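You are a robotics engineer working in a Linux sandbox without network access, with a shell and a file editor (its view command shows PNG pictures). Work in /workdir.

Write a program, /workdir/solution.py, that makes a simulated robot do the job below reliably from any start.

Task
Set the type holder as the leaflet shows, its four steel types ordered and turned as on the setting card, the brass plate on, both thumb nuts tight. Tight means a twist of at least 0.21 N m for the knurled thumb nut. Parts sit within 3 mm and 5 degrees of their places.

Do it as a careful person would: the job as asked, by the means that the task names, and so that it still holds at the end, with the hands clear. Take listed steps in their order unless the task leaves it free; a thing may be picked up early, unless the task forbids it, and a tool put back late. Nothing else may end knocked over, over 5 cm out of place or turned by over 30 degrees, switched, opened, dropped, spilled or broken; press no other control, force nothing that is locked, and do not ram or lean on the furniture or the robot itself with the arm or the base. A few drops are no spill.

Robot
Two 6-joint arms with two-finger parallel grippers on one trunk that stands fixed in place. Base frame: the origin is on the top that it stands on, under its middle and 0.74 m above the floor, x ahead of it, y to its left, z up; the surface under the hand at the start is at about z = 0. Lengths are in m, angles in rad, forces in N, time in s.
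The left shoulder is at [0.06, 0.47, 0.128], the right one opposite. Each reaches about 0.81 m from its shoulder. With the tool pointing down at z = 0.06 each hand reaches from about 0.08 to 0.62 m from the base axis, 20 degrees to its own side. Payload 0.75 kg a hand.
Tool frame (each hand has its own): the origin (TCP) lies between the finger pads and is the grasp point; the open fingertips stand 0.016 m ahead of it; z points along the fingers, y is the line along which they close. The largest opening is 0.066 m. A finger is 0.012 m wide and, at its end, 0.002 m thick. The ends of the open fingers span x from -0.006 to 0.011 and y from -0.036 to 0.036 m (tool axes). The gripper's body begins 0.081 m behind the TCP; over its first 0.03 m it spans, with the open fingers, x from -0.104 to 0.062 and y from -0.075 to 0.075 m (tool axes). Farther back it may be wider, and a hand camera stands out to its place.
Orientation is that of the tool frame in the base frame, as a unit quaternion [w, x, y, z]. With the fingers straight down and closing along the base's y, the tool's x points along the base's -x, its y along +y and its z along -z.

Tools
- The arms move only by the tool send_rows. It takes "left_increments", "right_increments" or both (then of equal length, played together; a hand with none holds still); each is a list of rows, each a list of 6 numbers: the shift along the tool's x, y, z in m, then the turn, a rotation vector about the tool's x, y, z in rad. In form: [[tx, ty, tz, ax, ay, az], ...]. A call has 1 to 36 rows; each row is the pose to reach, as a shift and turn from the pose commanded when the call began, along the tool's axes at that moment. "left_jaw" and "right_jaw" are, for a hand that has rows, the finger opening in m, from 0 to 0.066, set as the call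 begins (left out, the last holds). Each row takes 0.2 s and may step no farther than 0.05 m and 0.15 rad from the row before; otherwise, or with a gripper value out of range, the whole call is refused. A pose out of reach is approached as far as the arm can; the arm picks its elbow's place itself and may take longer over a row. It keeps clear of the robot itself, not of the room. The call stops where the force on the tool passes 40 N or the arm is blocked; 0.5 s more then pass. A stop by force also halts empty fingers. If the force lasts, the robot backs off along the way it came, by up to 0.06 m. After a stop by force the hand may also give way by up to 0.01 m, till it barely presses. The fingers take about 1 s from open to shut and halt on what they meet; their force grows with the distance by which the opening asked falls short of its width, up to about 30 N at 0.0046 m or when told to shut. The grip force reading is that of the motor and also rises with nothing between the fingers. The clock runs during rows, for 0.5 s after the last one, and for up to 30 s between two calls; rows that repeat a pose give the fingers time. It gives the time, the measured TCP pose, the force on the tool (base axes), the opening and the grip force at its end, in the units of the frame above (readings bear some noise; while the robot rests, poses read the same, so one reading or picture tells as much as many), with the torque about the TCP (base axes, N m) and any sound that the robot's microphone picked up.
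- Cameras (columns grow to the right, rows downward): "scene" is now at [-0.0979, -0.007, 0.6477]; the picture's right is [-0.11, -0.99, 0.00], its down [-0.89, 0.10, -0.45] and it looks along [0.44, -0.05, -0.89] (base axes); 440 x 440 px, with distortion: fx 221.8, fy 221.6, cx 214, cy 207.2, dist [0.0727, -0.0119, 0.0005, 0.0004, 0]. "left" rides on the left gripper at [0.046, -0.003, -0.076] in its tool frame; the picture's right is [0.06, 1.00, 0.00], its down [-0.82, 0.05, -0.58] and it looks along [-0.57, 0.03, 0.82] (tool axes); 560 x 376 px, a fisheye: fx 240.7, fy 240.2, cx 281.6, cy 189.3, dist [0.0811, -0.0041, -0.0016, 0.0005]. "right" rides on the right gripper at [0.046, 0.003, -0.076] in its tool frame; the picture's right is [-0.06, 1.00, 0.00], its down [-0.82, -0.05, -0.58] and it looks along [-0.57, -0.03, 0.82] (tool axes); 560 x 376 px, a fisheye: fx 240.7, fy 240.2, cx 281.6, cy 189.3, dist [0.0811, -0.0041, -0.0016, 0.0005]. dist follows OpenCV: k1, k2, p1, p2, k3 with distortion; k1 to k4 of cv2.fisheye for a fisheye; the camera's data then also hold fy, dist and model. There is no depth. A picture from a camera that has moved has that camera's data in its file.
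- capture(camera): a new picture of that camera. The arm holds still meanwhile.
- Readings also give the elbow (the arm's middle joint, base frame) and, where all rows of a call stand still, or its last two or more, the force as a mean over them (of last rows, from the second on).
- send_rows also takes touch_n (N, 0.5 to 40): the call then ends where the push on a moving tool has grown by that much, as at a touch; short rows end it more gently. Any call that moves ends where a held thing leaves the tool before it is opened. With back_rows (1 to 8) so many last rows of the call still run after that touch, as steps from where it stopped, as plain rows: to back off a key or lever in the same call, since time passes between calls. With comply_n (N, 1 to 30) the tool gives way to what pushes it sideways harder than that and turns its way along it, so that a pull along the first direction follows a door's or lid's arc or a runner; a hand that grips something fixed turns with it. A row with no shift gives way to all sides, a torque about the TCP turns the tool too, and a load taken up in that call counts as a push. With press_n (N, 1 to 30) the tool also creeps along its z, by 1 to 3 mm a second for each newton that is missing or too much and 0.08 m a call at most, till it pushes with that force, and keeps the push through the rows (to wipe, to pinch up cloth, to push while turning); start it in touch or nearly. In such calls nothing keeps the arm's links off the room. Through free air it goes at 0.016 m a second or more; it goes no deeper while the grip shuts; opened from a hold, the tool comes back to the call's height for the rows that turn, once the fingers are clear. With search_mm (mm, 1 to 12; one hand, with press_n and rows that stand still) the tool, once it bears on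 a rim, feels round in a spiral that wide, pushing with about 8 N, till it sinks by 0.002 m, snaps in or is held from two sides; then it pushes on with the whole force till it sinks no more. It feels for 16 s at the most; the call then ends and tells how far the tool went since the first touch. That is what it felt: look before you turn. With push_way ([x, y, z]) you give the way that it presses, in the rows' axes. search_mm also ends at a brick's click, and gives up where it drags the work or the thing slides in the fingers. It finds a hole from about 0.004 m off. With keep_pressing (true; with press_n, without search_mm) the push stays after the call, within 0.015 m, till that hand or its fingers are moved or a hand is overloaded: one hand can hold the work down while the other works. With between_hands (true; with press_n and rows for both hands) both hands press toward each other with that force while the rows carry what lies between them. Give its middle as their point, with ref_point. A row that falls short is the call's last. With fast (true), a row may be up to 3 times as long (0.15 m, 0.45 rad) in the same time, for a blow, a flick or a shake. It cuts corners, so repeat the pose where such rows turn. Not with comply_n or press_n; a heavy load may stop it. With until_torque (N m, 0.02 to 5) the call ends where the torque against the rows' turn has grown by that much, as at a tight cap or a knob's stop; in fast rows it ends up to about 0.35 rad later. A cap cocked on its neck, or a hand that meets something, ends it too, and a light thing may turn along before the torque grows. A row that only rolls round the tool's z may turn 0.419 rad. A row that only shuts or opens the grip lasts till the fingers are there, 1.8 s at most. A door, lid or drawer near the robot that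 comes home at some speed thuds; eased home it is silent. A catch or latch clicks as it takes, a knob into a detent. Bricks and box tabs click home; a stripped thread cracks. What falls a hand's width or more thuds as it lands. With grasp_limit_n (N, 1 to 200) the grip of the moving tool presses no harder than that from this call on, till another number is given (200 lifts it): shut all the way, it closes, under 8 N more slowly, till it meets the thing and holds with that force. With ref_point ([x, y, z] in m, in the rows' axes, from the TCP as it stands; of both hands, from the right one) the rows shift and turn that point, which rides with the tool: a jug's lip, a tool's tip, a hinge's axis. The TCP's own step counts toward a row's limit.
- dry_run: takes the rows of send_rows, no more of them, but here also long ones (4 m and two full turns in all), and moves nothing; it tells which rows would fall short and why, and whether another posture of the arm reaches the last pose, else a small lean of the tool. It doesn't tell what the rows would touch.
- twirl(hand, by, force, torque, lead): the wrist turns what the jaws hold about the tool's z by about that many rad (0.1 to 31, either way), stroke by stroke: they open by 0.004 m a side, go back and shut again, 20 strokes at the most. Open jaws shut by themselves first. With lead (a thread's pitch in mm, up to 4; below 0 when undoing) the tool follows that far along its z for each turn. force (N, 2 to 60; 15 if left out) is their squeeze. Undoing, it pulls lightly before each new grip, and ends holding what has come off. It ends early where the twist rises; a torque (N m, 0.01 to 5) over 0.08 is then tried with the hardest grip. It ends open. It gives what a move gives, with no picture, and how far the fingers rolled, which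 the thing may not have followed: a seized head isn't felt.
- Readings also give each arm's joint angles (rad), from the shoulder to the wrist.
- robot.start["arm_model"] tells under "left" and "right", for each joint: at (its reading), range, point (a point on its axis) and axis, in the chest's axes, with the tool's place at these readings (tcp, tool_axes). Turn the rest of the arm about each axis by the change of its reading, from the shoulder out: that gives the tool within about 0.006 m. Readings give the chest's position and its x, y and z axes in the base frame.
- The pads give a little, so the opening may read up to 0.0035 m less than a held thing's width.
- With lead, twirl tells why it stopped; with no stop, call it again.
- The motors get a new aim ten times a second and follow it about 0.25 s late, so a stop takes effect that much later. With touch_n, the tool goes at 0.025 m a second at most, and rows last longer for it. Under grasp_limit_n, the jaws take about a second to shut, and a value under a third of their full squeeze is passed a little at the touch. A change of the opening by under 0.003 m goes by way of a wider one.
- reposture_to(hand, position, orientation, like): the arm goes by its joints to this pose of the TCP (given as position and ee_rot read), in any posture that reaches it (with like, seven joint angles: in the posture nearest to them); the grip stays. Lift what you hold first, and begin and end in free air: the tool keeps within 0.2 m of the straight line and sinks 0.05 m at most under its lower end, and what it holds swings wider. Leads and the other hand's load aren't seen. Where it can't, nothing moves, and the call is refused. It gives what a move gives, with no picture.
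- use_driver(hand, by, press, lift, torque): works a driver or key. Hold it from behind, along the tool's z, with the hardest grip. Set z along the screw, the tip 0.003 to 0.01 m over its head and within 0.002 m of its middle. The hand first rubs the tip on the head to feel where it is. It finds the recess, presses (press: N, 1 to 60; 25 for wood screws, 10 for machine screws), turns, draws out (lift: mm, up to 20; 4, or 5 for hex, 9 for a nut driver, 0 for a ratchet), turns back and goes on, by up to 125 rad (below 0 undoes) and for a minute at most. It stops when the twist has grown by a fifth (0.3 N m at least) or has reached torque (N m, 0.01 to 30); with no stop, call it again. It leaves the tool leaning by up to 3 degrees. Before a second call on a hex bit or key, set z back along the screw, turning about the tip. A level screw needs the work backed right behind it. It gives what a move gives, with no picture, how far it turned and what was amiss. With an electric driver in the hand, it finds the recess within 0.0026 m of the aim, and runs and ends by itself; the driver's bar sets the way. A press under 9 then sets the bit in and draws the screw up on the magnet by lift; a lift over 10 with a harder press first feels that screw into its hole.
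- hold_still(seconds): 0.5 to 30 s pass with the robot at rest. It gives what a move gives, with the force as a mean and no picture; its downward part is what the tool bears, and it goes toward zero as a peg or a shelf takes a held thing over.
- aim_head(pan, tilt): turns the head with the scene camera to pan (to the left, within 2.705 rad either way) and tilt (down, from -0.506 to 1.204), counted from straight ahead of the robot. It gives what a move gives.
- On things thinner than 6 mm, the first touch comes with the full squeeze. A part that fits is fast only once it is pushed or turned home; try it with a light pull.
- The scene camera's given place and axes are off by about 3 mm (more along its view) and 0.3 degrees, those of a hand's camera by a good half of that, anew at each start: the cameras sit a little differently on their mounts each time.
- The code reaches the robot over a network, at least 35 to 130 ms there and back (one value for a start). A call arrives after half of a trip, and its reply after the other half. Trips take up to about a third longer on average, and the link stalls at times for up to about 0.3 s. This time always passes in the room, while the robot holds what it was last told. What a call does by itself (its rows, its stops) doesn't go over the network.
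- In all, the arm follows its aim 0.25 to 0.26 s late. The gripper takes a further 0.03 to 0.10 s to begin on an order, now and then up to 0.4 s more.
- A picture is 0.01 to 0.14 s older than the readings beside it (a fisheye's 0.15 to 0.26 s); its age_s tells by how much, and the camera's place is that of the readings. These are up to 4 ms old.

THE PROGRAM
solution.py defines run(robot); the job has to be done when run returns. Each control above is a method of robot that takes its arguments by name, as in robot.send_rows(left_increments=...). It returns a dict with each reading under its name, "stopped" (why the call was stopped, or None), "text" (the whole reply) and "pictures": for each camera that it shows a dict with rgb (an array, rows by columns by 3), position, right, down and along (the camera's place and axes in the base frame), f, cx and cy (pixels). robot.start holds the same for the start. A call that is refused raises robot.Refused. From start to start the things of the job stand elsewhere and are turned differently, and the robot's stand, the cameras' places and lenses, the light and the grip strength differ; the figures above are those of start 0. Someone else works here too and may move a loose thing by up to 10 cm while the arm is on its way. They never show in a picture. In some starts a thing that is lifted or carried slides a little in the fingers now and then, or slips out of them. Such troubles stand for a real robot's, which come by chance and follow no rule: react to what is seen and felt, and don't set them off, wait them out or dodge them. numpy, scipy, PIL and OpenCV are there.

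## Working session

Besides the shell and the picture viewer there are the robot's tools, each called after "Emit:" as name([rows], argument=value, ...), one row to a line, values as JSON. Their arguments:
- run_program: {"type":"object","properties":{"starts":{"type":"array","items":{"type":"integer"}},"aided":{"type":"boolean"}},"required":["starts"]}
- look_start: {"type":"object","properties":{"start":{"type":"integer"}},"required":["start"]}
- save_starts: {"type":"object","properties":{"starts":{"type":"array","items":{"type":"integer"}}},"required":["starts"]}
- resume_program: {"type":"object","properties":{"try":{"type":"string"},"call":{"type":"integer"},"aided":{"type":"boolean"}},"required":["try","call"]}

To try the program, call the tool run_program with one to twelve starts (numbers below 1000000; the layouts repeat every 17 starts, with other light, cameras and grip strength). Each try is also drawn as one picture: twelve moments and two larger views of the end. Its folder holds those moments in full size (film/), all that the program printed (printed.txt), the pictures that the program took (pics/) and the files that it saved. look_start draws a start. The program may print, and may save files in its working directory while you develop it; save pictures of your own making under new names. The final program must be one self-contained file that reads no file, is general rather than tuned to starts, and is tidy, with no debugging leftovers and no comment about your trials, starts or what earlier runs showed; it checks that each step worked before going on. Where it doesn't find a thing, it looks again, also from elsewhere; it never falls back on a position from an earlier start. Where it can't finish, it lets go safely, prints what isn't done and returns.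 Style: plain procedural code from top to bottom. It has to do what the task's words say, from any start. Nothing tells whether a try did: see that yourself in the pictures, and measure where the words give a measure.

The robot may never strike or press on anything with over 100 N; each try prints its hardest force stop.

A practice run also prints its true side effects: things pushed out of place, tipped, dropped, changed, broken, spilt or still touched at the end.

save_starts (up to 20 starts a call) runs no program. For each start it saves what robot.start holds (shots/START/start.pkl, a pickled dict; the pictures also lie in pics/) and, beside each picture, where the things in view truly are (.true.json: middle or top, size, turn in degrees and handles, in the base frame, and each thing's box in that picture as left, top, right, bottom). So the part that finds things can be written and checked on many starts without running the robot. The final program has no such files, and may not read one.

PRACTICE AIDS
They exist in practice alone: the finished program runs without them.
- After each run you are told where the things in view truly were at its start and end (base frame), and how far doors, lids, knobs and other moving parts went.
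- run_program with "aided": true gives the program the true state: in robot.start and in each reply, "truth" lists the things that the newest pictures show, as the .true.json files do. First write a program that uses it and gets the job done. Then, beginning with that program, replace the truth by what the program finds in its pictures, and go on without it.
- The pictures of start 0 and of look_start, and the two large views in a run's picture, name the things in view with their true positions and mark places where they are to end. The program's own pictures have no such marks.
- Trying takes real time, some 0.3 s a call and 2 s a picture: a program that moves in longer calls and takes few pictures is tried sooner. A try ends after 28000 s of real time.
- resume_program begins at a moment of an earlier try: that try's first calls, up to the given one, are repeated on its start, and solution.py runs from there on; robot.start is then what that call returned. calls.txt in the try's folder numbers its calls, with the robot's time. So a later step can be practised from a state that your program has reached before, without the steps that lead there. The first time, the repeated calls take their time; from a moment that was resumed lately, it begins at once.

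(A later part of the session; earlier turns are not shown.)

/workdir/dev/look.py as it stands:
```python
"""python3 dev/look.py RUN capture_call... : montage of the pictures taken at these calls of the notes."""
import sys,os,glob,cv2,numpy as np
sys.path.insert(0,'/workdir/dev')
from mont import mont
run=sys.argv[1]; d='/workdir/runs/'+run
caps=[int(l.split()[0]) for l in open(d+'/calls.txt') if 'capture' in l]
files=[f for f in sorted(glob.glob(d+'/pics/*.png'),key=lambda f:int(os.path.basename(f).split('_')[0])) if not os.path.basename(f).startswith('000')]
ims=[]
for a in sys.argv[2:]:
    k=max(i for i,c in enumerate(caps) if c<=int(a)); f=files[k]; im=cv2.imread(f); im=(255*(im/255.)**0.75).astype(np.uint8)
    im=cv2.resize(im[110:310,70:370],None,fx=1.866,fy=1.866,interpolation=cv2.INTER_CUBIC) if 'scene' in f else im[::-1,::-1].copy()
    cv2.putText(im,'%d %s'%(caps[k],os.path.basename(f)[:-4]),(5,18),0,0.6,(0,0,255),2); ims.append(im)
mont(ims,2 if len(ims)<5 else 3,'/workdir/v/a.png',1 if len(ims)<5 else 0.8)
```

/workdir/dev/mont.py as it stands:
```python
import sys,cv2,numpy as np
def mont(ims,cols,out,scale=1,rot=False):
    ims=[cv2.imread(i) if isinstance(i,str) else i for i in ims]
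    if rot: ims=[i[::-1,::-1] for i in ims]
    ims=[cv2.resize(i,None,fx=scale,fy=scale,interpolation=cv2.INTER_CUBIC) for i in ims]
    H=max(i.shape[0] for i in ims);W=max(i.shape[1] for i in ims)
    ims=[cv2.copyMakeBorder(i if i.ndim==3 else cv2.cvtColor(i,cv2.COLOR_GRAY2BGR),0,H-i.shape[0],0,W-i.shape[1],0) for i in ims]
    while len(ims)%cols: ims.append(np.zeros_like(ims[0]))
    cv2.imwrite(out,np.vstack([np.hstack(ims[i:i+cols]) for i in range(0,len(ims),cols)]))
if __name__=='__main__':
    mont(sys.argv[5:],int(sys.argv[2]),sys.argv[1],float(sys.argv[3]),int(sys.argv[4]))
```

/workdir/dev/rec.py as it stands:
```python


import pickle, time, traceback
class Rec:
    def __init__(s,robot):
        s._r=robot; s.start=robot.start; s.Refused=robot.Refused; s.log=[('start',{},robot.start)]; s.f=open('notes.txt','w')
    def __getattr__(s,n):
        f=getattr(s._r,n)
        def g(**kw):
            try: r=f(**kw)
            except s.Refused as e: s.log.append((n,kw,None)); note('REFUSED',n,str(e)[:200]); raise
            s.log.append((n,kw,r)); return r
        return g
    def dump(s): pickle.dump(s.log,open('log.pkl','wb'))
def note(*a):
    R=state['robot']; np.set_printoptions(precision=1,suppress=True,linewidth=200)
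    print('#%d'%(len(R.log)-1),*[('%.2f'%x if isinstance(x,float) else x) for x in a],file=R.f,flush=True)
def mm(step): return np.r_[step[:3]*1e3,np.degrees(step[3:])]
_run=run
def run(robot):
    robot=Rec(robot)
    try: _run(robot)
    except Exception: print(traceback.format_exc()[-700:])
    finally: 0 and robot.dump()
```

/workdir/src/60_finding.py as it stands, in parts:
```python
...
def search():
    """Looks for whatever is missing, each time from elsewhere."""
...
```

```bash
cd /workdir; for f in runs/0{18,19,20,21,22,23,24,27,31}_*/notes.txt; do grep -v "dry run" $f | awk -v f=$(echo $f | cut -d/ -f2) '/take (fallen|tipped|overturned)/{if($8>0.6){printf "%s %s %s lean %s:", f,$1,$3,$8; n=3} next} n>0{n--; if($2=="locate") printf " %s",$NF; else {printf " %s %s %s %s %s\n",$2,$4,$5,$6,$7; n=0}}'; done | cut -c1-110
```

```text
018_start46 #129 fallen lean 0.92: 0.67 0.17 TROUBLE fallen is not where
018_start46 #165 fallen lean 0.92: 0.76 0.70 shut left [-0.2 0.3 0.6
018_start48 #216 fallen lean 0.65: 0.62 0.56 shut left [ 0.5 0.9
019_start59 #118 fallen lean 0.65: 0.62 0.64 shut left [ 0.5 -0.5
019_start59 #201 fallen lean 0.92: 0.76 0.59 shut left [ 1.7 -0.3
019_start59 #272 fallen lean 0.65: 0.61 0.63 shut right [ 1.4 0.6
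019_start59 #431 fallen lean 0.92: 0.54 0.46 TROUBLE fingers do not get
019_start59 #461 fallen lean 0.65: 0.53 0.66 shut left [ 1.2 0.3
020_start63 #126 fallen lean 0.92: 0.85 0.43 shut right [ 1.9 -0.
021_start110 #227 fallen lean 0.65: 0.51 0.50 shut left [ 1.8 -0.1
022_start1 #49 overturned lean 0.65: 0.64 0.57 shut right [ 0.3 0.1
022_start1 #120 tipped lean 0.92: 0.47 0.64 shut right [ 0.5 -0.1
022_start1 #221 overturned lean 0.65: 0.72 0.71 shut right [ 1.5 0.6
022_start1 #366 tipped lean 0.92: 0.59 0.63 shut right [ 0.8 1.
022_start2 #54 overturned lean 0.65: 0.60 0.55 shut right [-0.3 0.3 -0.8
022_start3 #53 overturned lean 0.65: 0.28 FORCED the overturned is not
023_start114 #135 fallen lean 0.92: 0.83 0.59 shut right [ 0.5 -0.1
027_start0 #186 fallen lean 0.65: 0.70 0.60 shut right [ 0.5 0.2
027_start0 #460 fallen lean 0.92: 0.43 0.38 shut left [-1.7 -1.1 -1.7
027_start0 #832 fallen lean 0.65: 0.61 0.56 TROUBLE fingers do not get
027_start0 #1947 fallen lean 0.92: 0.08 TROUBLE fallen is not where
027_start1 #136 fallen lean 0.92: 0.34 TROUBLE fallen is not where
027_start1 #164 fallen lean 0.92: 0.63 0.69 shut left [0.9 0.8 0.1
027_start1 #289 fallen lean 0.65: 0.60 0.59 shut left [ 0.7 0.2
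031_start0 #134 fallen lean 0.92: 0.36 0.40 TROUBLE fingers do not get
031_start0 #164 fallen lean 0.92: 0.37 0.44 TROUBLE fingers do not get
031_start0 #220 fallen lean 0.92: 0.34 TROUBLE fallen is not where
031_start0 #292 fallen lean 0.92: 0.42 0.37 TROUBLE fingers do not get
031_start0 #316 fallen lean 0.65: 0.63 0.52 TROUBLE fingers do not get
031_start0 #385 fallen lean 0.92: 0.56 0.51 TROUBLE fingers do not get
031_start0 #414 fallen lean 0.65: 0.72 0.53 TROUBLE fingers do not get
031_start0 #439 fallen lean 0.92: 0.54 0.33 TROUBLE fallen is not where
031_start1 #250 fallen lean 0.92: 0.79 0.64 shut right [ 0.8 0.6
031_start1 #425 fallen lean 0.65: 0.57 0.56 shut left [-0.1 0.4 0.
031_start3 #191 fallen lean 0.65: 0.78 0.68 shut right [ 0.1 0.1
031_start3 #586 overturned lean 0.92: 0.49 0.44 shut left [-0.3 -0.7 0.1
031_start3 #613 tipped lean 0.92: 0.68 0.65 TROUBLE fingers do not get
031_start3 #678 tipped lean 0.65: 0.42 0.42 shut left [-0.8 -0. -0.2
031_start3 #824 overturned lean 0.92: 0.57 0.35 TROUBLE fingers do not get
031_start3 #854 overturned lean 0.92: 0.55 0.65 shut right [ 0.5 1.3
031_start4 #148 fallen lean 0.65: 0.42 0.32 TROUBLE fallen is not where
031_start4 #281 fallen lean 0.65: 0.44 0.31 TROUBLE fallen is not where
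031_start4 #318 fallen lean 0.92: 0.22 TROUBLE fallen is not where
031_start4 #490 fallen lean 0.92: 0.15 TROUBLE fallen is not where
031_start4 #597 fallen lean 0.65: 0.40 0.42 TROUBLE fingers do not get
031_start4 #618 fallen lean 0.65: 0.38 0.39 TROUBLE fingers do not get
031_start5 #317 fallen lean 0.92: 0.78 0.55 shut left [ 0.7 0.
031_start6 #94 fallen lean 0.65: 0.46 0.48 shut left [ 0.7 -0.4
031_start6 #206 fallen lean 0.65: 0.47 0.47 shut left [ 1.2 -1.7
031_start6 #256 fallen lean 0.92: 0.76 0.46 shut left [-0.6 -0.8 -0.1
031_start6 #911 fallen lean 0.65: 0.40 0.36 shut left [ 0.5 -0.4
031_start6 #1148 fallen lean 0.92: 0.22 TROUBLE fallen is not where
031_start6 #1180 fallen lean 0.65: 0.45 0.21 TROUBLE fallen is not where
031_start6 #1381 fallen lean 0.65: 0.34 TROUBLE fallen is not where
```

```bash
cd /workdir; grep -v "dry run\| spot " runs/031_start0/notes.txt | sed -n '63,84p' | cut -c1-130; python3 dev/look.py 031_start0 321 325 392 396 420 424; sed -n 318,335p runs/031_start0/calls.txt | tr '\n' ';'
```

```text
#325 TROUBLE the fingers do not get around the fallen
#348 take fallen left relay 0.33 lean 0.00 [118.4 -58.9   0. ] [ 90. -30.   0.] 18.00
#352 locate fallen [ 0.2  2.4  5.5  0.9 -0.4 -1.1] 0.67
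#357 locate fallen [-0.6 -0.1  1.5  0.1 -0.3  0.6] 0.61
#360 shut fallen left [ 2.  -0.6  1.1  0.1  0.2 -0.1] 17.30 30.00
#362 in hand [-0.5  0.1  0.6  0.  -2.2 -0.1] 0.71 width 17.30
#367 in hand [-0.1 -0.1 -0.1 -0.1  1.7  0.4] 0.66 width 17.30
#369 press 2 {} None [] [1.4, -1.3, 8.4]
#369 put down [ 1.   0.   0.5  0.1 -0.1  0.1]
#385 take fallen right direct 0.21 lean 0.92 [ 90.7 -30.6   0. ] [  90. -159.   20.] 18.00
#389 locate fallen [ -4.7 -15.    2.1  -0.2   0.5   3.1] 0.56
#394 locate fallen [-8.9  2.8  0.4  0.3  0.2 -7.2] 0.51
#399 TROUBLE the fingers do not get around the fallen
#414 take fallen right direct 0.29 lean 0.65 [ 73.  -32.6   0. ] [126.4 -83.6  20. ] 18.00
#418 locate fallen [14.1 -3.5 -6.8 -0.8 -0.6 13.1] 0.72
#423 locate fallen [-1.7 -1.1  2.1  0.2  0.1  1.3] 0.53
#423 TROUBLE the fingers do not get around the fallen
#439 take fallen right direct 0.49 lean 0.92 [ 78.3 -40.5   0. ] [  90. -159.   20.] 18.00
#443 locate fallen [ 8.9  1.4 -3.6 -0.2 -0.3 -1.6] 0.54
#447 locate fallen [-7.8 -0.3  0.4  0.2 -0.1 -2.7] 0.33
#447 TROUBLE the fallen is not where it was
#448 search 1 0
318 359.7 s send_rows;319 362.5 s send_rows;320 364.1 s send_rows;321 364.1 s capture;322 365.6 s send_rows;323 366.8 s send_rows;324 367.8 s send_rows;325 367.8 s capture;326 370.5 s send_rows;327 371.2 s dry_run;328 372.1 s send_rows;329 377.9 s send_rows;330 381.1 s send_rows;331 381.2 s dry_run;332 381.3 s dry_run;333 381.4 s dry_run;334 381.5 s dry_run;335 381.6 s dry_run;
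```

View /workdir/v/a.png

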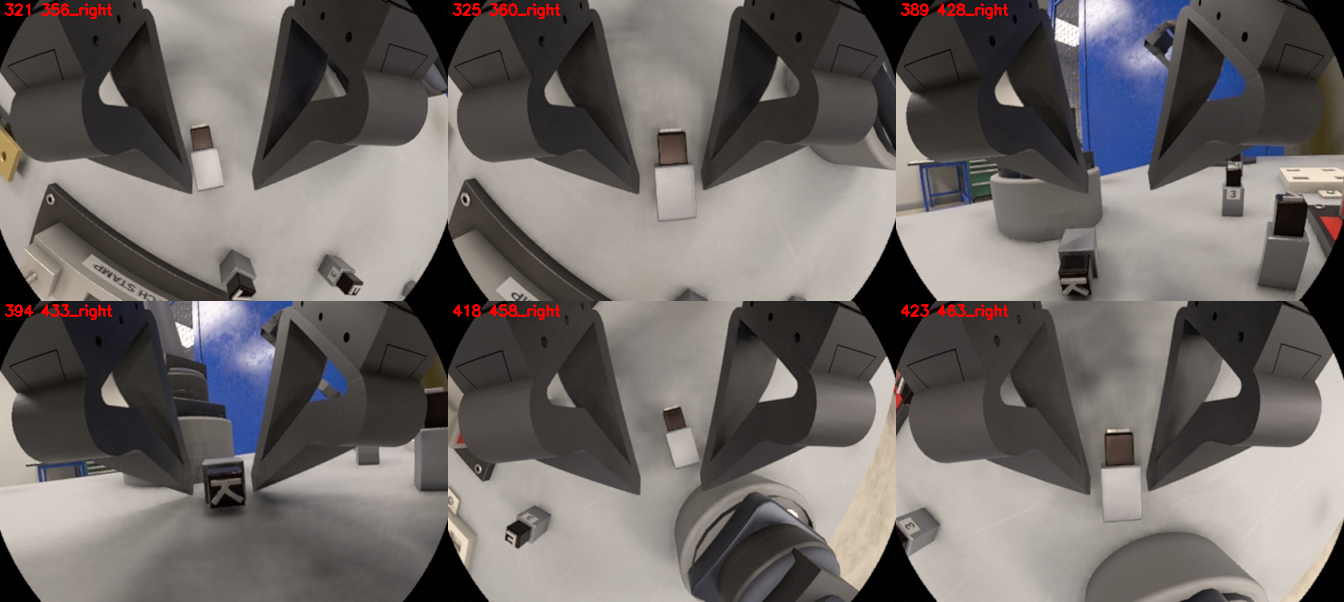

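```bash
cd /workdir; f(){ echo == $1; grep -v "dry run\| spot \|holder \[\|in hand\|lowered\|settled\| after\| off \| press" runs/031_start$1/notes.txt | sed -n "$2" | cut -c1-120; }; f 1 '12,24p'; f 4 '14,34p';  grep -n "take 4\|TROUBLE\|FORCED" runs/031_start6/notes.txt | head -14 | cut -c1-130
```

```text
== 1
#41 examine [335.  -40.3  -0. ] nut 0.45 7 0.72
#54 take K right direct 0.55 lean 0.00 [158.6  48.8   0. ] [253.5 -66.9  24. ] 18.00
#59 locate K [-0.5 -3.5 -0.6 -0.5  0.1 -1.5] 0.66
#63 locate K [-0.3 -0.3  0.9 -0.2  0.2  0.2] 0.73
#64 shut K right [-0.9 -0.4  0.7  0.2  0.   0.4] 17.30 32.70
#71 TROUBLE forced drop
#71 search 1 0
#78 examine [330.7 -26.7  -0. ] nut 0.28 3 0.71
#82 examine [341.6 -36.3  -0. ] fallen 0.52 4 0.72
#86 examine [ 230.3 -367.7   -0. ] tipped 0.13 7 0.73
#91 examine [230.7 200.7  14.5] fallen 0.07 7 0.70
#91 examine [280.7 200.7  14.5] fallen 0.13 7 0.68
#91 examine [280.7 250.7  14.5] fallen 0.12 4 0.73
== 4
#58 locate K [ 1.2  0.6  0.7  0.2 -0.3  2.1] 0.68
#62 locate K [-0.3  0.5  1.2  0.   0.  -0.6] 0.62
#64 shut K left [-0.8 -0.8 -0.7  0.1  0.  -0.1] 17.20 25.80
#70 TROUBLE forced drop
#70 search 1 0
#77 examine [423.6 438.6  -0. ] fallen 0.11 4 0.72
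#80 examine [278.1 301.   14.5] fallen 0.14 7 0.72
#80 examine [328.1 300.8  14.5] fallen 0.12 7 0.72
#80 examine [328.3 350.8  14.5] fallen 0.12 4 0.77
#80 examine [278.3 351.   14.5] fallen 0.27 4 0.75
#83 examine [297.6 372.4  14.5] fallen 0.30 4 0.75
#86 examine [296.3 390.8  14.5] fallen 0.26 7 0.80
#89 examine [296.3 390.8  14.5] fallen 0.38 7 0.67
#107 take fallen left relay 0.43 lean 0.00 [297.4 387.7  14.5] [120. -60.   0.] 18.00
#111 locate fallen [13.1  1.4  2.2  0.3  0.4  0.4] 0.36
#116 locate fallen [-1.7  1.1  0.1  0.  -0.1  4.9] 0.25
#116 TROUBLE the fallen is not where it was
#117 search 1 0
#125 examine [424.  438.7  -0. ] fallen 0.19 4 0.74
#128 examine [278.1 301.   14.5] fallen 0.15 7 0.71
#128 examine [328.1 300.8  14.5] fallen 0.10 7 0.71
31:#75 TROUBLE the left arm was stopped on its way (stopped in row 4 (left hand): the held thing left the tool; the commanded pose
60:#150 FORCED drop K tray [266.7 247.6   0. ]
61:#150 TROUBLE forced drop
81:#183 TROUBLE the fallen has slipped out of the fingers
101:#223 TROUBLE the left arm was stopped on its way (stopped in row 3 (left hand): the held thing left the tool; the commanded po
142:#307 TROUBLE the left arm has no free way
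165:#373 take 4 right direct 0.68 lean 0.00 [190.5  22.6   0. ] [297.5 -40.1  24. ] 18.00
230:#447 TROUBLE the 4 does not sit in its place
231:#461 take 4 left direct 0.84 lean 0.15 [297.5 -40.1  28.9] [297.5 -40.1  24. ] 18.00
233:#465 TROUBLE the 4 is not where it was
475:#571 TROUBLE the 4 was not found
736:#726 TROUBLE the 4 was not found
993:#858 TROUBLE the 4 was not found
1023:#921 TROUBLE the fingers did not close on the fallen
```

```bash
cd /workdir; python3 dev/look.py 031_start1 74 78 82; cp v/a.png v/b.png; python3 dev/look.py 031_start4 83 86 89 ; cp v/a.png v/c.png; python3 dev/mont.py v/a.png 1 0.75 0 v/b.png v/c.png;  sed -n '132,146p;165,233p' runs/031_start6/notes.txt | grep -v "holder \[\|in hand" | cut -c1-170
```

```text
#275 press 2 {} None [] [0.9, -0.8, 0.7]
#276 put down [-2.   0.1 -4.7 -0.3 -1.2  0.2]
#283 examine [206.4 333.6  -0. ] K 0.59 K 0.88
#294 take K left direct 1.18 lean 0.15 [211.4 327.4  -0. ] [297.6 -66.1  24. ] 18.00
#298 locate K [ 2.6 -0.4 -1.3  0.2 -0.1  2.9] 0.67
#302 locate K [ 0.4 -0.4  0.7 -0.2  0.2 -0.3] 0.68
#305 shut K left [ 0.1  1.5  1.3 -0.4  0.1  0.2] 16.70 33.20
#307 TROUBLE the left arm has no free way
#316 press 2 {} None [] [-0.3, -0.7, 2.3]
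#317 put down [ 0.6  1.6 -0.2  0.5 -0.  -0.2]
#330 take K left direct 1.16 lean 0.15 [214.  329.5   0. ] [297.6 -66.1  24. ] 18.00
#373 take 4 right direct 0.68 lean 0.00 [190.5  22.6   0. ] [297.5 -40.1  24. ] 18.00
#377 locate 4 [ 4.   1.6  2.3 -0.3  0.1 -0.4] 0.68
#382 locate 4 [-0.7 -0.5  0.6  0.   0.2 -1.1] 0.59
#383 shut 4 right [ 0.1 -0.1  1.  -0.1 -0.1 -1. ] 17.20 33.10
#395 off [ 0.2  6.4 33.4  2.4 -0.9  0.2]
#398 settled [ 0.   1.9 25.3  0.6 -0.4 -0. ]
#399 lowered [ 0.5  5.3 23.6  1.4 -0.5 -0.2] [4.2, 11.1, 29.5]
#400 press 6 {'search_mm': 4} None ['the right tool went since the first touch: [0.0027, 0.0007, 0.001]'] [-1.5, 1.5, 10.8]
#400 after [ 0.9  2.9 24.3 -4.6  2.9 -1.4] [-1.5, 1.5, 10.8]
#401 seen after [  1.4   5.5  20.2 -13.8   3.   -1.1]
#406 off [ 0.8 -0.5 24.9 -0.2 -0.1 -0. ]
#409 settled [ 1.   1.2 23.8  0.4 -0.3  0. ]
#410 lowered [ 1.   4.7 22.6  1.3 -0.7  0.4] [-0.5, 2.6, 15.2]
#411 press 6 {'search_mm': 4} stopped in row 3 (right hand): it sank and bears again, or is held from two sides; the commanded pose is now the measured one ['the right to
#411 after [ 0.5 -3.6 17.4 -1.   0.1 -0.3] [-1.2, -1.8, -1.7]
#412 seen after [ 1.  -1.4 10.8 -6.5  0.1 -0.2]
#417 off [-0.4 -0.3 19.4  1.3 -0.3 -0.5]
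#419 settled [ 0.2 -0.4 20.3 -0.  -0.1 -0. ]
#420 lowered [ 0.9  3.2 15.7  0.7 -0.5  0.2] [1.9, -0.7, 7.9]
#421 press 6 {'search_mm': 4} None ['the right tool went since the first touch: [-0.0011, 0.0054, -0.0024]'] [2.1, 3.3, 9.2]
#421 after [-0.3  8.7 13.6  0.9 -0.3  0.5] [2.1, 3.3, 9.2]
#422 seen after [-0.9 15.  18.3 13.5  0.1  0.6]
#427 off [-4.3  2.3 22.1  1.8  0.1  0.1]
#430 settled [ 0.6  0.8 19.6  0.3 -0.2  0.1]
#431 lowered [ 1.   0.6 16.2  0.4 -0.2 -0.1] [0.1, 1.1, 9.8]
#432 press 6 {'search_mm': 4} stopped in row 3 (right hand): it sank and bears again, or is held from two sides; the commanded pose is now the measured one ['the right to
#432 after [ 1.6 -4.8 11.7 -0.6  0.4 -0.7] [1.3, 3.3, 3.6]
#433 seen after [  1.8 -11.3   9.2 -11.9   0.5  -0.7]
#438 off [-1.6 -2.3 22.6 -4.3 -0.   0.3]
#441 settled [ 1.6 -0.5 19.7 -0.3  0.  -0.4]
#442 lowered [ 1.3  2.  10.4  0.1 -0.1 -0.3] [0.4, 0.9, 1.6]
#443 after [ 2.1  3.   2.8  0.9 -0.4  0.2] [-0.2, 1.0, 2.2]
#444 seen after [ 2.3  2.7  5.4  1.4 -0.4 -0.2]
#447 seated 4 [ 0.2  0.2  4.9 -0.1  0.   0.2] 0.42
#447 TROUBLE the 4 does not sit in its place
#461 take 4 left direct 0.84 lean 0.15 [297.5 -40.1  28.9] [297.5 -40.1  24. ] 18.00
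#465 locate 4 [ -14.2   14.9   -0.2    0.     0.  -120.8] 0.08
#465 TROUBLE the 4 is not where it was
```

View /workdir/v/a.png

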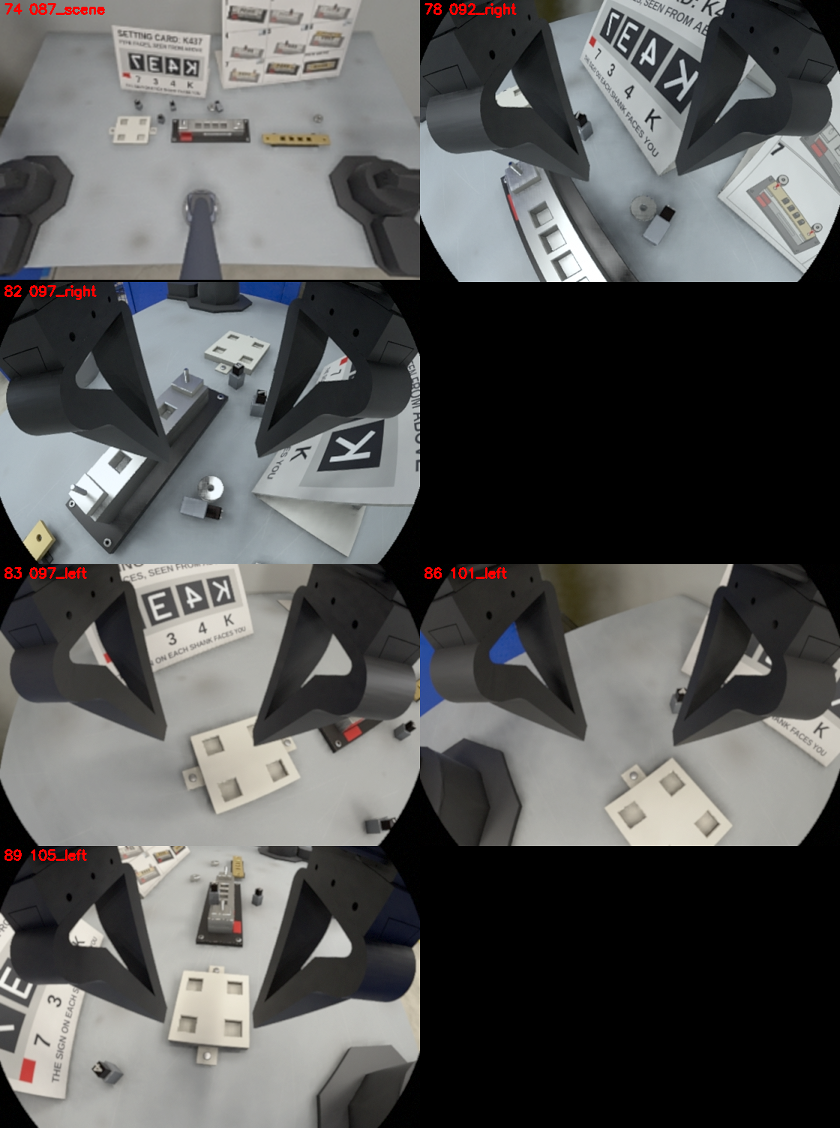

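```bash
cd /workdir; sed -n '146,176p' runs/031_start6/notes.txt | cut -c1-130; python3 dev/look.py 031_start6 385 390 395 401 406 412 444 447 465
```

```text
#330 take K left direct 1.16 lean 0.15 [214.  329.5   0. ] [297.6 -66.1  24. ] 18.00
#335 locate K [-2.  -0.3 -2.4  0.2  0.   0.7] 0.66
#339 locate K [ 0.4 -0.6  1.1 -0.2  0.  -0.3] 0.73
#340 shut K left [ 0.5  0.2  1.2 -0.3 -0.  -0.4] 17.40 33.20
#342 in hand [-0.  -1.4  1.4 -0.5  0.3  0.2] 0.66 width 17.40
#347 in hand [ 0.   0.9 -2.4  1.7 -0.1 -0. ] 0.58 width 17.40
#347 holder [ 2.   0.3  3.9 -0.5  0.2  0.7] 0.59
#350 in hand [-0.  -0.5  0.  -0.6 -0.  -0. ] 0.52 width 17.40
#350 holder [-0.4 -0.8 -0.2  0.   0.  -0. ] 0.54
#350 off [ 0.3  0.4 23.7 -0.3 -0.3 -0.1]
#353 settled [ 1.7 -0.5 20.5 -0.3 -0.3  0.3]
#354 lowered [ 0.6 -0.7 13.3 -0.5 -0.1  0.4] [1.7, -2.8, 2.2]
#355 press 6 {'search_mm': 4} None ['the left tool went since the first touch: [0.0004, -0.0002, 0.0]'] [3.9, -2.3, 11.2]
#355 after [ 1.2 -0.9  1.5 -0.5 -0.2  1.5] [3.9, -2.3, 11.2]
#356 in hand [ 0.1 -0.9  0.3 -1.5 -0.1  0. ] 0.60 width 17.40
#356 holder [ 0.1 -0.1  0.4  0.   0.   0. ] 0.48
#356 seen after [ 1.1 -1.8  1.4 -2.  -0.3  1.5]
#359 holder [-0.   1.7 -0.1  0.3  0.1  0. ] 0.56
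#359 seated K [-0.9 -0.1  1.6  0.1 -0.6  0.2] 0.49
#373 take 4 right direct 0.68 lean 0.00 [190.5  22.6   0. ] [297.5 -40.1  24. ] 18.00
#377 locate 4 [ 4.   1.6  2.3 -0.3  0.1 -0.4] 0.68
#382 locate 4 [-0.7 -0.5  0.6  0.   0.2 -1.1] 0.59
#383 shut 4 right [ 0.1 -0.1  1.  -0.1 -0.1 -1. ] 17.20 33.10
#385 in hand [-0.1  1.7 -1.6 -2.5  0.  -0. ] 0.23 width 12.10
#385 in hand [ -0.3   0.4  -1.3 -12.2  -0.    0. ] 0.26 width 12.10
#391 in hand [-0.3 -0.6  0.7 -0.9 -0.1 -0. ] 0.38 width 12.10
#391 in hand [-0.  -6.5 -1.9 -6.8  0.   0. ] 0.37 width 12.10
#391 holder [-4.3 -0.5  0.6  0.   0.2 -0.1] 0.60
#395 in hand [-0.7  0.3  0.4  1.  -0.   0.1] 0.34 width 12.10
#395 in hand [-0.2 -4.9  2.6  3.  -0.2 -0.1] 0.38 width 12.10
#395 holder [ 0.5  0.1 -0.1  0.3  0.  -0.1] 0.57
```

View /workdir/v/a.png

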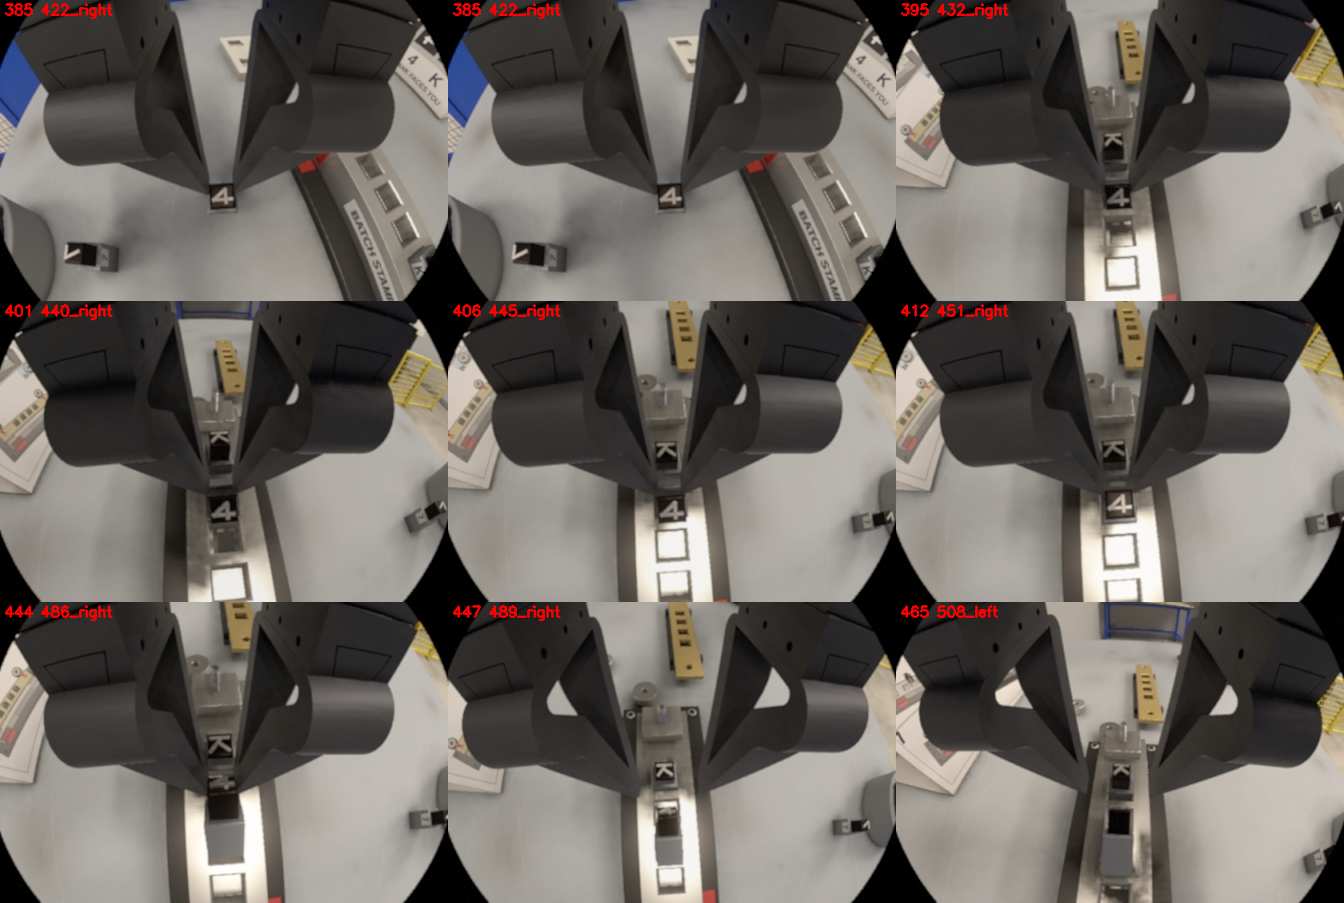

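```bash
cd /workdir; python3 - <<'E'
import glob,re,numpy as np
n=0
for f in sorted(glob.glob('runs/0[123]*/notes.txt')):
    if f<'runs/016': continue
    w0=None
    for l in open(f):
        t=l.split()
        if len(t)>2 and t[1]=='shut' and '[' in l: name,w0,at,flag=t[2],float(t[-2]),t[0],False; n+=1
        elif len(t)>3 and t[1:3]==['in','hand'] and w0:
            v=np.array(re.search(r'\[(.*)\]',l).group(1).split(),float); w=float(t[-1]); sc=float(t[-3])
            if not flag and (abs(w-w0)>2 or (np.abs(v[:3]).max()>4.5 and sc>0.45)):
                print(f[5:-10],at,name,w0,'->',l.strip()); flag=True
print(n)
E
```

```text
018_start35 #71 K 16.9 -> #88 in hand [-10.9   0.3   1.8  -0.1  15.   -0.2] 0.51 width 16.90
018_start39 #153 3 17.1 -> #169 in hand [-0.1 -4.8  0.8 -9.   0.   0.2] 0.59 width 17.10
018_start43 #114 4 17.0 -> #132 in hand [-0.2  9.2  1.5 11.5  0.2  0. ] 0.49 width 17.00
018_start48 #191 fallen 17.3 -> #198 in hand [-0.4 -0.  -4.8 -0.   1.8 -0. ] 0.69 width 17.30
027_start0 #473 fallen 17.0 -> #475 in hand [-1.1  0.   0.3  0.   0.1  0. ] 0.31 width 12.30
031_start6 #383 4 17.2 -> #385 in hand [-0.1  1.7 -1.6 -2.5  0.  -0. ] 0.23 width 12.10
630
```

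```bash
cd /workdir; ls; ls src dev data runs | head -120; wc -l src/*.py; cat build.sh
```

```text
__pycache__
build.sh
data
dev
pics
runs
shots
solution.py
src
start0
v
data:
body.pkl
drop0.pkl
drop1.pkl
drop2.pkl
drop3.pkl
drop4.pkl
drop5.pkl
dropplate0.pkl
dropplate1.pkl
dropplate10.pkl
dropplate3.pkl
dropplate4.pkl
dropplate5.pkl
dropplate8.pkl
nuts_low.pkl
over107.pkl
src_017
src_018
src_019
src_023
src_027
state122.pkl
state42.pkl

dev:
an1.py
arm0.py
base.py
calls.py
cam0.py
crop.py
data.py
ed.py
edge0.py
ex1.py
ex2.py
ex3.py
ex4.py
ex5.py
ex6.py
fing.py
g.sh
g0.py
h1.py
h2.py
k1.py
k2.py
k3.py
lib.py
lib0.py
logs.py
look.py
mod0.py
mont.py
moved.py
n.sh
p1.py
param.py
pics.py
play.py
plot.py
png.py
rec.py
replay.py
slips.py
sum.py
t1.py
t2.py
tools.py
x_body.py
x_data.py
x_depth.py
x_drop.py
x_dropplate.py
x_flip.py
x_force.py

runs:
003_start0
004_start0
005_start0
005_start4
006_start0
006_start10
006_start2
006_start3
007_start17
007_start18
007_start19
007_start20
007_start21
007_start22
007_start23
007_start24
007_start25
008_start0
009_start2
009_start3
010_start2
010_start3
011_start3
012_start2
012_start3
013_start2
014_start2
015_start2
016_start2
017_start0
017_start3
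017_start5
017_start8
018_start35
018_start36
018_start38
018_start39
018_start40
018_start41
018_start42
018_start43
   83 src/00_head.py
  171 src/10_arms.py
   75 src/20_shapes.py
  111 src/25_parts.py
  169 src/30_vision.py
  152 src/40_looking.py
  211 src/50_room.py
  252 src/60_finding.py
  311 src/70_handling.py
  298 src/80_job.py
 1833 total
#!/bin/sh
# dev: with notes and a log; final: without
cd /workdir
if [ "$1" = final ]; then cat src/*.py | grep -v '^ *note(' > solution.py; else cat src/*.py dev/rec.py $2 > solution.py; fi
python3 -m py_compile solution.py
```

```bash
cd /workdir; cat src/00_head.py src/10_arms.py src/20_shapes.py
```

```text
"""Sets the type holder: four steel types, the brass plate and two thumb nuts."""
from functools import lru_cache
from itertools import chain, islice

import cv2
import numpy as np
from scipy.spatial.transform import Rotation

HANDS = ("left", "right")
DOWN = np.diag([-1.0, 1.0, -1.0])
UP = np.array([0.0, 0.0, 1.0])
state = {}


class Trouble(Exception):
    """A step did not work; the message says which."""


# ---------------------------------------------------------------- poses

def turn(vector):
    return cv2.Rodrigues(np.array(vector, float))[0]


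def turn_of(matrix):
    return Rotation.from_matrix(matrix).as_rotvec()


def frame(position=(0, 0, 0), axes=None):
    pose = np.eye(4)
    pose[:3, 3] = position
    if axes is not None:
        pose[:3, :3] = axes
    return pose


def upright(x, y, z, yaw):
    return frame((x, y, z), turn((0, 0, yaw)))


def inverse(pose):
    return frame(-pose[:3, :3].T @ pose[:3, 3], pose[:3, :3].T)


def apply(pose, points):
    return np.asarray(points, float) @ pose[:3, :3].T + pose[:3, 3]


def shifted(pose, shift):
    return frame(pose[:3, 3] + shift, pose[:3, :3])


def nudged(pose, step):
    """The pose after a shift and turn along its own axes."""
    return pose @ frame(step[:3], turn(step[3:]))


def step_between(start, end):
    relative = inverse(start) @ end
    return np.r_[relative[:3, 3], turn_of(relative[:3, :3])]


def yaw_of(pose):
    return np.arctan2(pose[1, 0] - pose[0, 1], pose[0, 0] + pose[1, 1])


def levelled(pose, z):
    return upright(pose[0, 3], pose[1, 3], z, yaw_of(pose))


def distance(one, other):
    return np.linalg.norm(one[:3, 3] - other[:3, 3])


def wrap(angle):
    return (angle + np.pi) % (2 * np.pi) - np.pi


def unit(vectors):
    vectors = np.asarray(vectors, float)
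    return vectors / np.maximum(np.linalg.norm(vectors, axis=-1, keepdims=True), 1e-12)


# ---------------------------------------------------------------- arms

JOINTS = [0, 1, 3, 4, 5, 6]
DEAD_BAND = np.array([0.0047, 0.0115, 0.0075, 0.003, 0.0015, 0.0055])
SMALLEST_STEP = np.array([0.0012, 0.002, 0.003, 0.003, 0.003, 0.003])


def set_up_arm(hand):
    """Notes the arm's joints. Their true angles differ from the readings by offsets that the pictures will tell."""
    start = state["robot"].start
    model, chest = start["arm_model"][hand], np.array(start["chest position"])
    axes = Rotation.from_matrix(np.array(model["tool_axes"]).T).as_matrix()
    state[hand] = dict(
        at=np.array(model["at"])[JOINTS], range=np.array(model["range"])[JOINTS],
        point=np.array(model["point"])[JOINTS] + chest, axis=unit(np.array(model["axis"])[JOINTS]),
        tool=frame(np.array(model["tcp"]) + chest, axes), lead=np.zeros(6),
        offset=np.zeros(6), doubt=np.diag([0.01, 0.02, 0.03, 0.04, 0.05, 0.05]) ** 2, held=None)


def forward(hand, angles):
    """Tool pose and Jacobian at these joint angles."""
    arm = state[hand]
    pose, axes, points = np.eye(4), [], []
    for axis, point, angle in zip(arm["axis"], arm["point"], angles - arm["at"]):
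        axes.append(pose[:3, :3] @ axis)
        points.append(apply(pose, point))
        matrix = turn(axis * angle)
        pose = pose @ frame(point - matrix @ point, matrix)
    pose = pose @ arm["tool"]
    return pose, np.c_[np.cross(axes, pose[:3, 3] - points), axes].T


def solve(hand, goal, angles=None):
    """Joint angles that give the pose, or None where there are none."""
    arm = state[hand]
    fresh = angles is None
    if fresh:
        wrist = goal[:3, 3] - 0.2 * goal[:3, 2] - arm["point"][0]
        waist = np.arctan2(wrist[1], wrist[0]) * np.sign(arm["axis"][0][2])
        angles = np.array([waist, 0.2, 1.4, 0.0, 1.5, 0.0])
        roll = turn_of(forward(hand, angles)[0][:3, :3].T @ goal[:3, :3])[2]
        angles[5] = roll * np.sign(arm["axis"][5] @ arm["tool"][:3, 2])
    for _ in range(25):
        pose, jacobian = forward(hand, angles)
        error = np.r_[goal[:3, 3] - pose[:3, 3], turn_of(goal[:3, :3] @ pose[:3, :3].T)]
        if np.abs(error).max() < 1e-5:
            return np.r_[angles[:5], wrap(angles[5])] if fresh else angles
        step = np.linalg.solve(jacobian.T @ jacobian + 1e-6 * np.eye(6), jacobian.T @ error)
        angles = angles + step * min(1.0, 0.5 / np.abs(step).max())
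    return None


def joint_at(hand, angles, number):
    arm = state[hand]
    point = arm["point"][number]
    for i in reversed(range(number)):
        point = arm["point"][i] + turn(arm["axis"][i] * (angles[i] - arm["at"][i])) @ (point - arm["point"][i])
    return point


def reading(hand, name):
    return state["reply"][hand + "_" + name]


def read_pose(hand):
    w, x, y, z = reading(hand, "ee_rot")
    return frame(reading(hand, "position"), Rotation.from_quat([x, y, z, w]).as_matrix())


def read_angles(hand, pose=None):
    """The joint readings, refined by the reading of the tool's pose."""
    angles = np.array(reading(hand, "joint angles"))[JOINTS]
    refined = solve(hand, read_pose(hand) if pose is None else pose, angles)
    return angles if refined is None or np.abs(refined - angles).max() > 0.05 else refined


def roll_in(hand, angles):
    """The wrist's angle in a posture, counted clockwise as seen from above."""
    arm = state[hand]
    return angles[5] * np.sign(arm["axis"][5] @ arm["tool"][:3, 2])


def tool_pose(hand):
    """Where the tool truly is."""
    return forward(hand, read_angles(hand) + state[hand]["offset"])[0]


def path_between(hand, start, end, fractions):
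    """Poses on a straight line between two postures; the wrist rolls the way that stays within its range."""
    first, last = forward(hand, start)[0][:3, 3], forward(hand, end)[0][:3, 3]
    shoulder = state[hand]["point"][0]
    poses = []
    for s in fractions:
        pose = forward(hand, start + s * (end - start))[0]
        position = first + s * (last - first)
        a, b = position - shoulder, pose[:3, 3] - shoulder
        swing = wrap(np.arctan2(a[1], a[0]) - np.arctan2(b[1], b[0]))
        poses.append(frame(position, turn((0, 0, swing)) @ pose[:3, :3]))
    return poses


def rows_to(command, poses):
    """The rows that lead from the commanded pose through these poses; their turns run on past half a circle."""
    rows = [np.zeros(6)]
    for pose in poses:
        row = step_between(command, pose)
        other = row[3:] - 2 * np.pi * unit(row[3:])
        if np.linalg.norm(other - rows[-1][3:]) < np.linalg.norm(row[3:] - rows[-1][3:]):
            row[3:] = other
        rows.append(row)
    return [row.tolist() for row in rows[1:]]


def send(hand, rows, jaw=None, **options):
    """Plays rows with one hand. Gives why they were stopped, or None."""
    options[hand + "_increments"] = np.array(rows, float).tolist()
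    if jaw is not None:
        options[hand + "_jaw"] = float(jaw)
    try:
        state["reply"] = state["robot"].send_rows(**options)
    except state["robot"].Refused as refusal:
        raise Trouble("a move was refused (%s)" % refusal)
    return state["reply"]["stopped"]


def move(hand, goal, stride=0.04, rest=0, **options):
    """Moves the tool straight to a pose; each joint's command leads by its dead band. Gives why it stopped, or None."""
    arm = state[hand]
    now, end = read_angles(hand), solve(hand, goal)
    if end is None:
        raise Trouble("a pose is out of the %s arm's reach" % hand)
    end = end - arm["offset"]
    lead = np.where(np.abs(end - now) > SMALLEST_STEP, np.sign(end - now) * DEAD_BAND, arm["lead"])
    fractions = np.linspace(0, 1, 13)
    poses = path_between(hand, now + lead, end + lead, fractions)
    steps = np.array([step_between(a, b) for a, b in zip(poses, poses[1:])])
    cost = np.maximum(np.linalg.norm(steps[:, :3], axis=1) / stride, np.linalg.norm(steps[:, 3:], axis=1) / 0.11) + 1e-9
    marks = np.linspace(0, cost.sum(), int(cost.sum()) + 2)
    poses = path_between(hand, now + lead, end + lead, np.interp(marks, np.r_[0, np.cumsum(cost)], fractions))
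    poses = poses[int(cost.sum() < 0.5):] + poses[-1:] * rest
    command, stopped = forward(hand, now + arm["lead"])[0], None
    while poses and not stopped:
        part, poses = poses[:26], poses[26:]
        stopped = send(hand, rows_to(command, part), **options)
        command = part[-1]
    after = read_angles(hand)
    slack, at_rim = np.clip(end + lead - after, -2 * DEAD_BAND, 2 * DEAD_BAND), np.sign(after - now) * DEAD_BAND
    share = np.interp(np.abs(after - now), [0.002, 0.004, 0.03], [0, 0.5, 1])
    arm["lead"] = slack + share * (at_rim - slack)
    return stopped


def settle(hand, goal, tolerance=0.0012, tries=3):
    """Brings the tool to a pose, correcting until the readings agree. Gives the distance that is left."""
    for attempt in range(tries + 1):
        error = step_between(goal, tool_pose(hand))
        left = max(np.linalg.norm(error[:3]), 0.05 * np.linalg.norm(error[3:]))
        blocked = np.dot(reading(hand, "wrist_force"), unit(tool_pose(hand)[:3, 3] - goal[:3, 3])) > 17
        if left < tolerance or attempt == tries or blocked:
            return left
        move(hand, goal, rest=1)


def set_jaw(hand, opening):
    """Opens or shuts the fingers, which may pull the arm off its command. Gives their opening."""
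    before = read_angles(hand)
    send(hand, np.zeros((2, 6)), opening)
    state[hand]["lead"] = state[hand]["lead"] + before - read_angles(hand)
    return reading(hand, "grip_width")


# ---------------------------------------------------------------- shapes
# A shape is a table of edge points and a list of solid boxes (x0, x1, y0, y1, z0, z1). A row of the table holds
# the place, the edge's direction, two normals that must both face the eye, whether the edge's left side is the
# brighter (1), the darker (-1) or either (0), the colour channel and a weight.

GREY, BRASS, RED = 0, 1, 2


def edge(start, end, faces, side=0, channel=GREY, weight=1.0, spacing=0.003):
    start, way = np.array(start, float), np.subtract(end, start)
    count = max(1, int(round(np.linalg.norm(way) / spacing))) * (weight > 0)
    places = start + ((np.arange(count) + 0.5) / max(count, 1))[:, None] * way
    return np.c_[places, np.tile(np.r_[unit(way), faces[0], faces[1], side, channel, weight], (count, 1))]


def mark(corners, **options):
    """The rim of a flat patch, its corners given anticlockwise as seen from its front."""
    corners = np.array(corners, float)
    normal = unit(np.cross(corners[1] - corners[0], corners[2] - corners[1]))
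    return np.vstack([edge(a, b, (normal, normal), **options) for a, b in zip(corners, np.roll(corners, -1, 0))])


def oblong(x0, x1, y0, y1, z):
    return np.array([(x0, y0, z), (x1, y0, z), (x1, y1, z), (x0, y1, z)], float)


def square(x, y, z, half):
    return oblong(x - half, x + half, y - half, y + half, z)


def circle(x, y, z, radius, count):
    angles = 2 * np.pi * np.arange(count) / count
    radius = radius / np.cos(np.pi / count)
    return np.c_[x + radius * np.cos(angles), y + radius * np.sin(angles), np.full(count, z)]


def prism(foot, top, inner=0.5, **options):
    """The edges of an upright prism: as its outline, and where two of its faces are seen to meet."""
    head = np.c_[foot[:, :2], np.full(len(foot), top)]
    normals = unit(np.cross(np.roll(foot, -1, 0) - foot, UP))
    rows = []
    for i in range(len(foot)):
        j = (i + 1) % len(foot)
        for a, b, left, right, weight in ((head[i], head[j], UP, normals[i], inner), (foot[j], foot[i], -UP, normals[i], inner),
                                          (foot[j], head[j], normals[i], normals[j], inner * (len(foot) == 4))):
            rows += [edge(a, b, (left, -right), **options), edge(b, a, (right, -left), **options),
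                     edge(a, b, (left, right), **dict(options, side=0, channel=GREY, weight=weight))]
    return np.vstack(rows)


def block(box, **options):
    return prism(oblong(*box[:5]), box[5], **options)


def corners_of(boxes):
    return np.array([(x, y, z) for box in boxes for x in box[0:2] for y in box[2:4] for z in box[4:6]])


def shape(edges, boxes):
    return dict(edges=np.vstack(edges), boxes=np.array(boxes, float).reshape(-1, 6))


def moved(form, pose):
    """The same shape, given in other axes."""
    edges = form["edges"].copy()
    edges[:, :12] = (edges[:, :12].reshape(-1, 3) @ pose[:3, :3].T).reshape(-1, 12)
    edges[:, :3] += pose[:3, 3]
    corners = apply(pose, corners_of(form["boxes"])).reshape(-1, 8, 3)
    return shape([edges], np.stack([corners.min(1), corners.max(1)], 2))


def joined(*forms):
    return shape([form["edges"] for form in forms], np.vstack([form["boxes"] for form in forms]))
```

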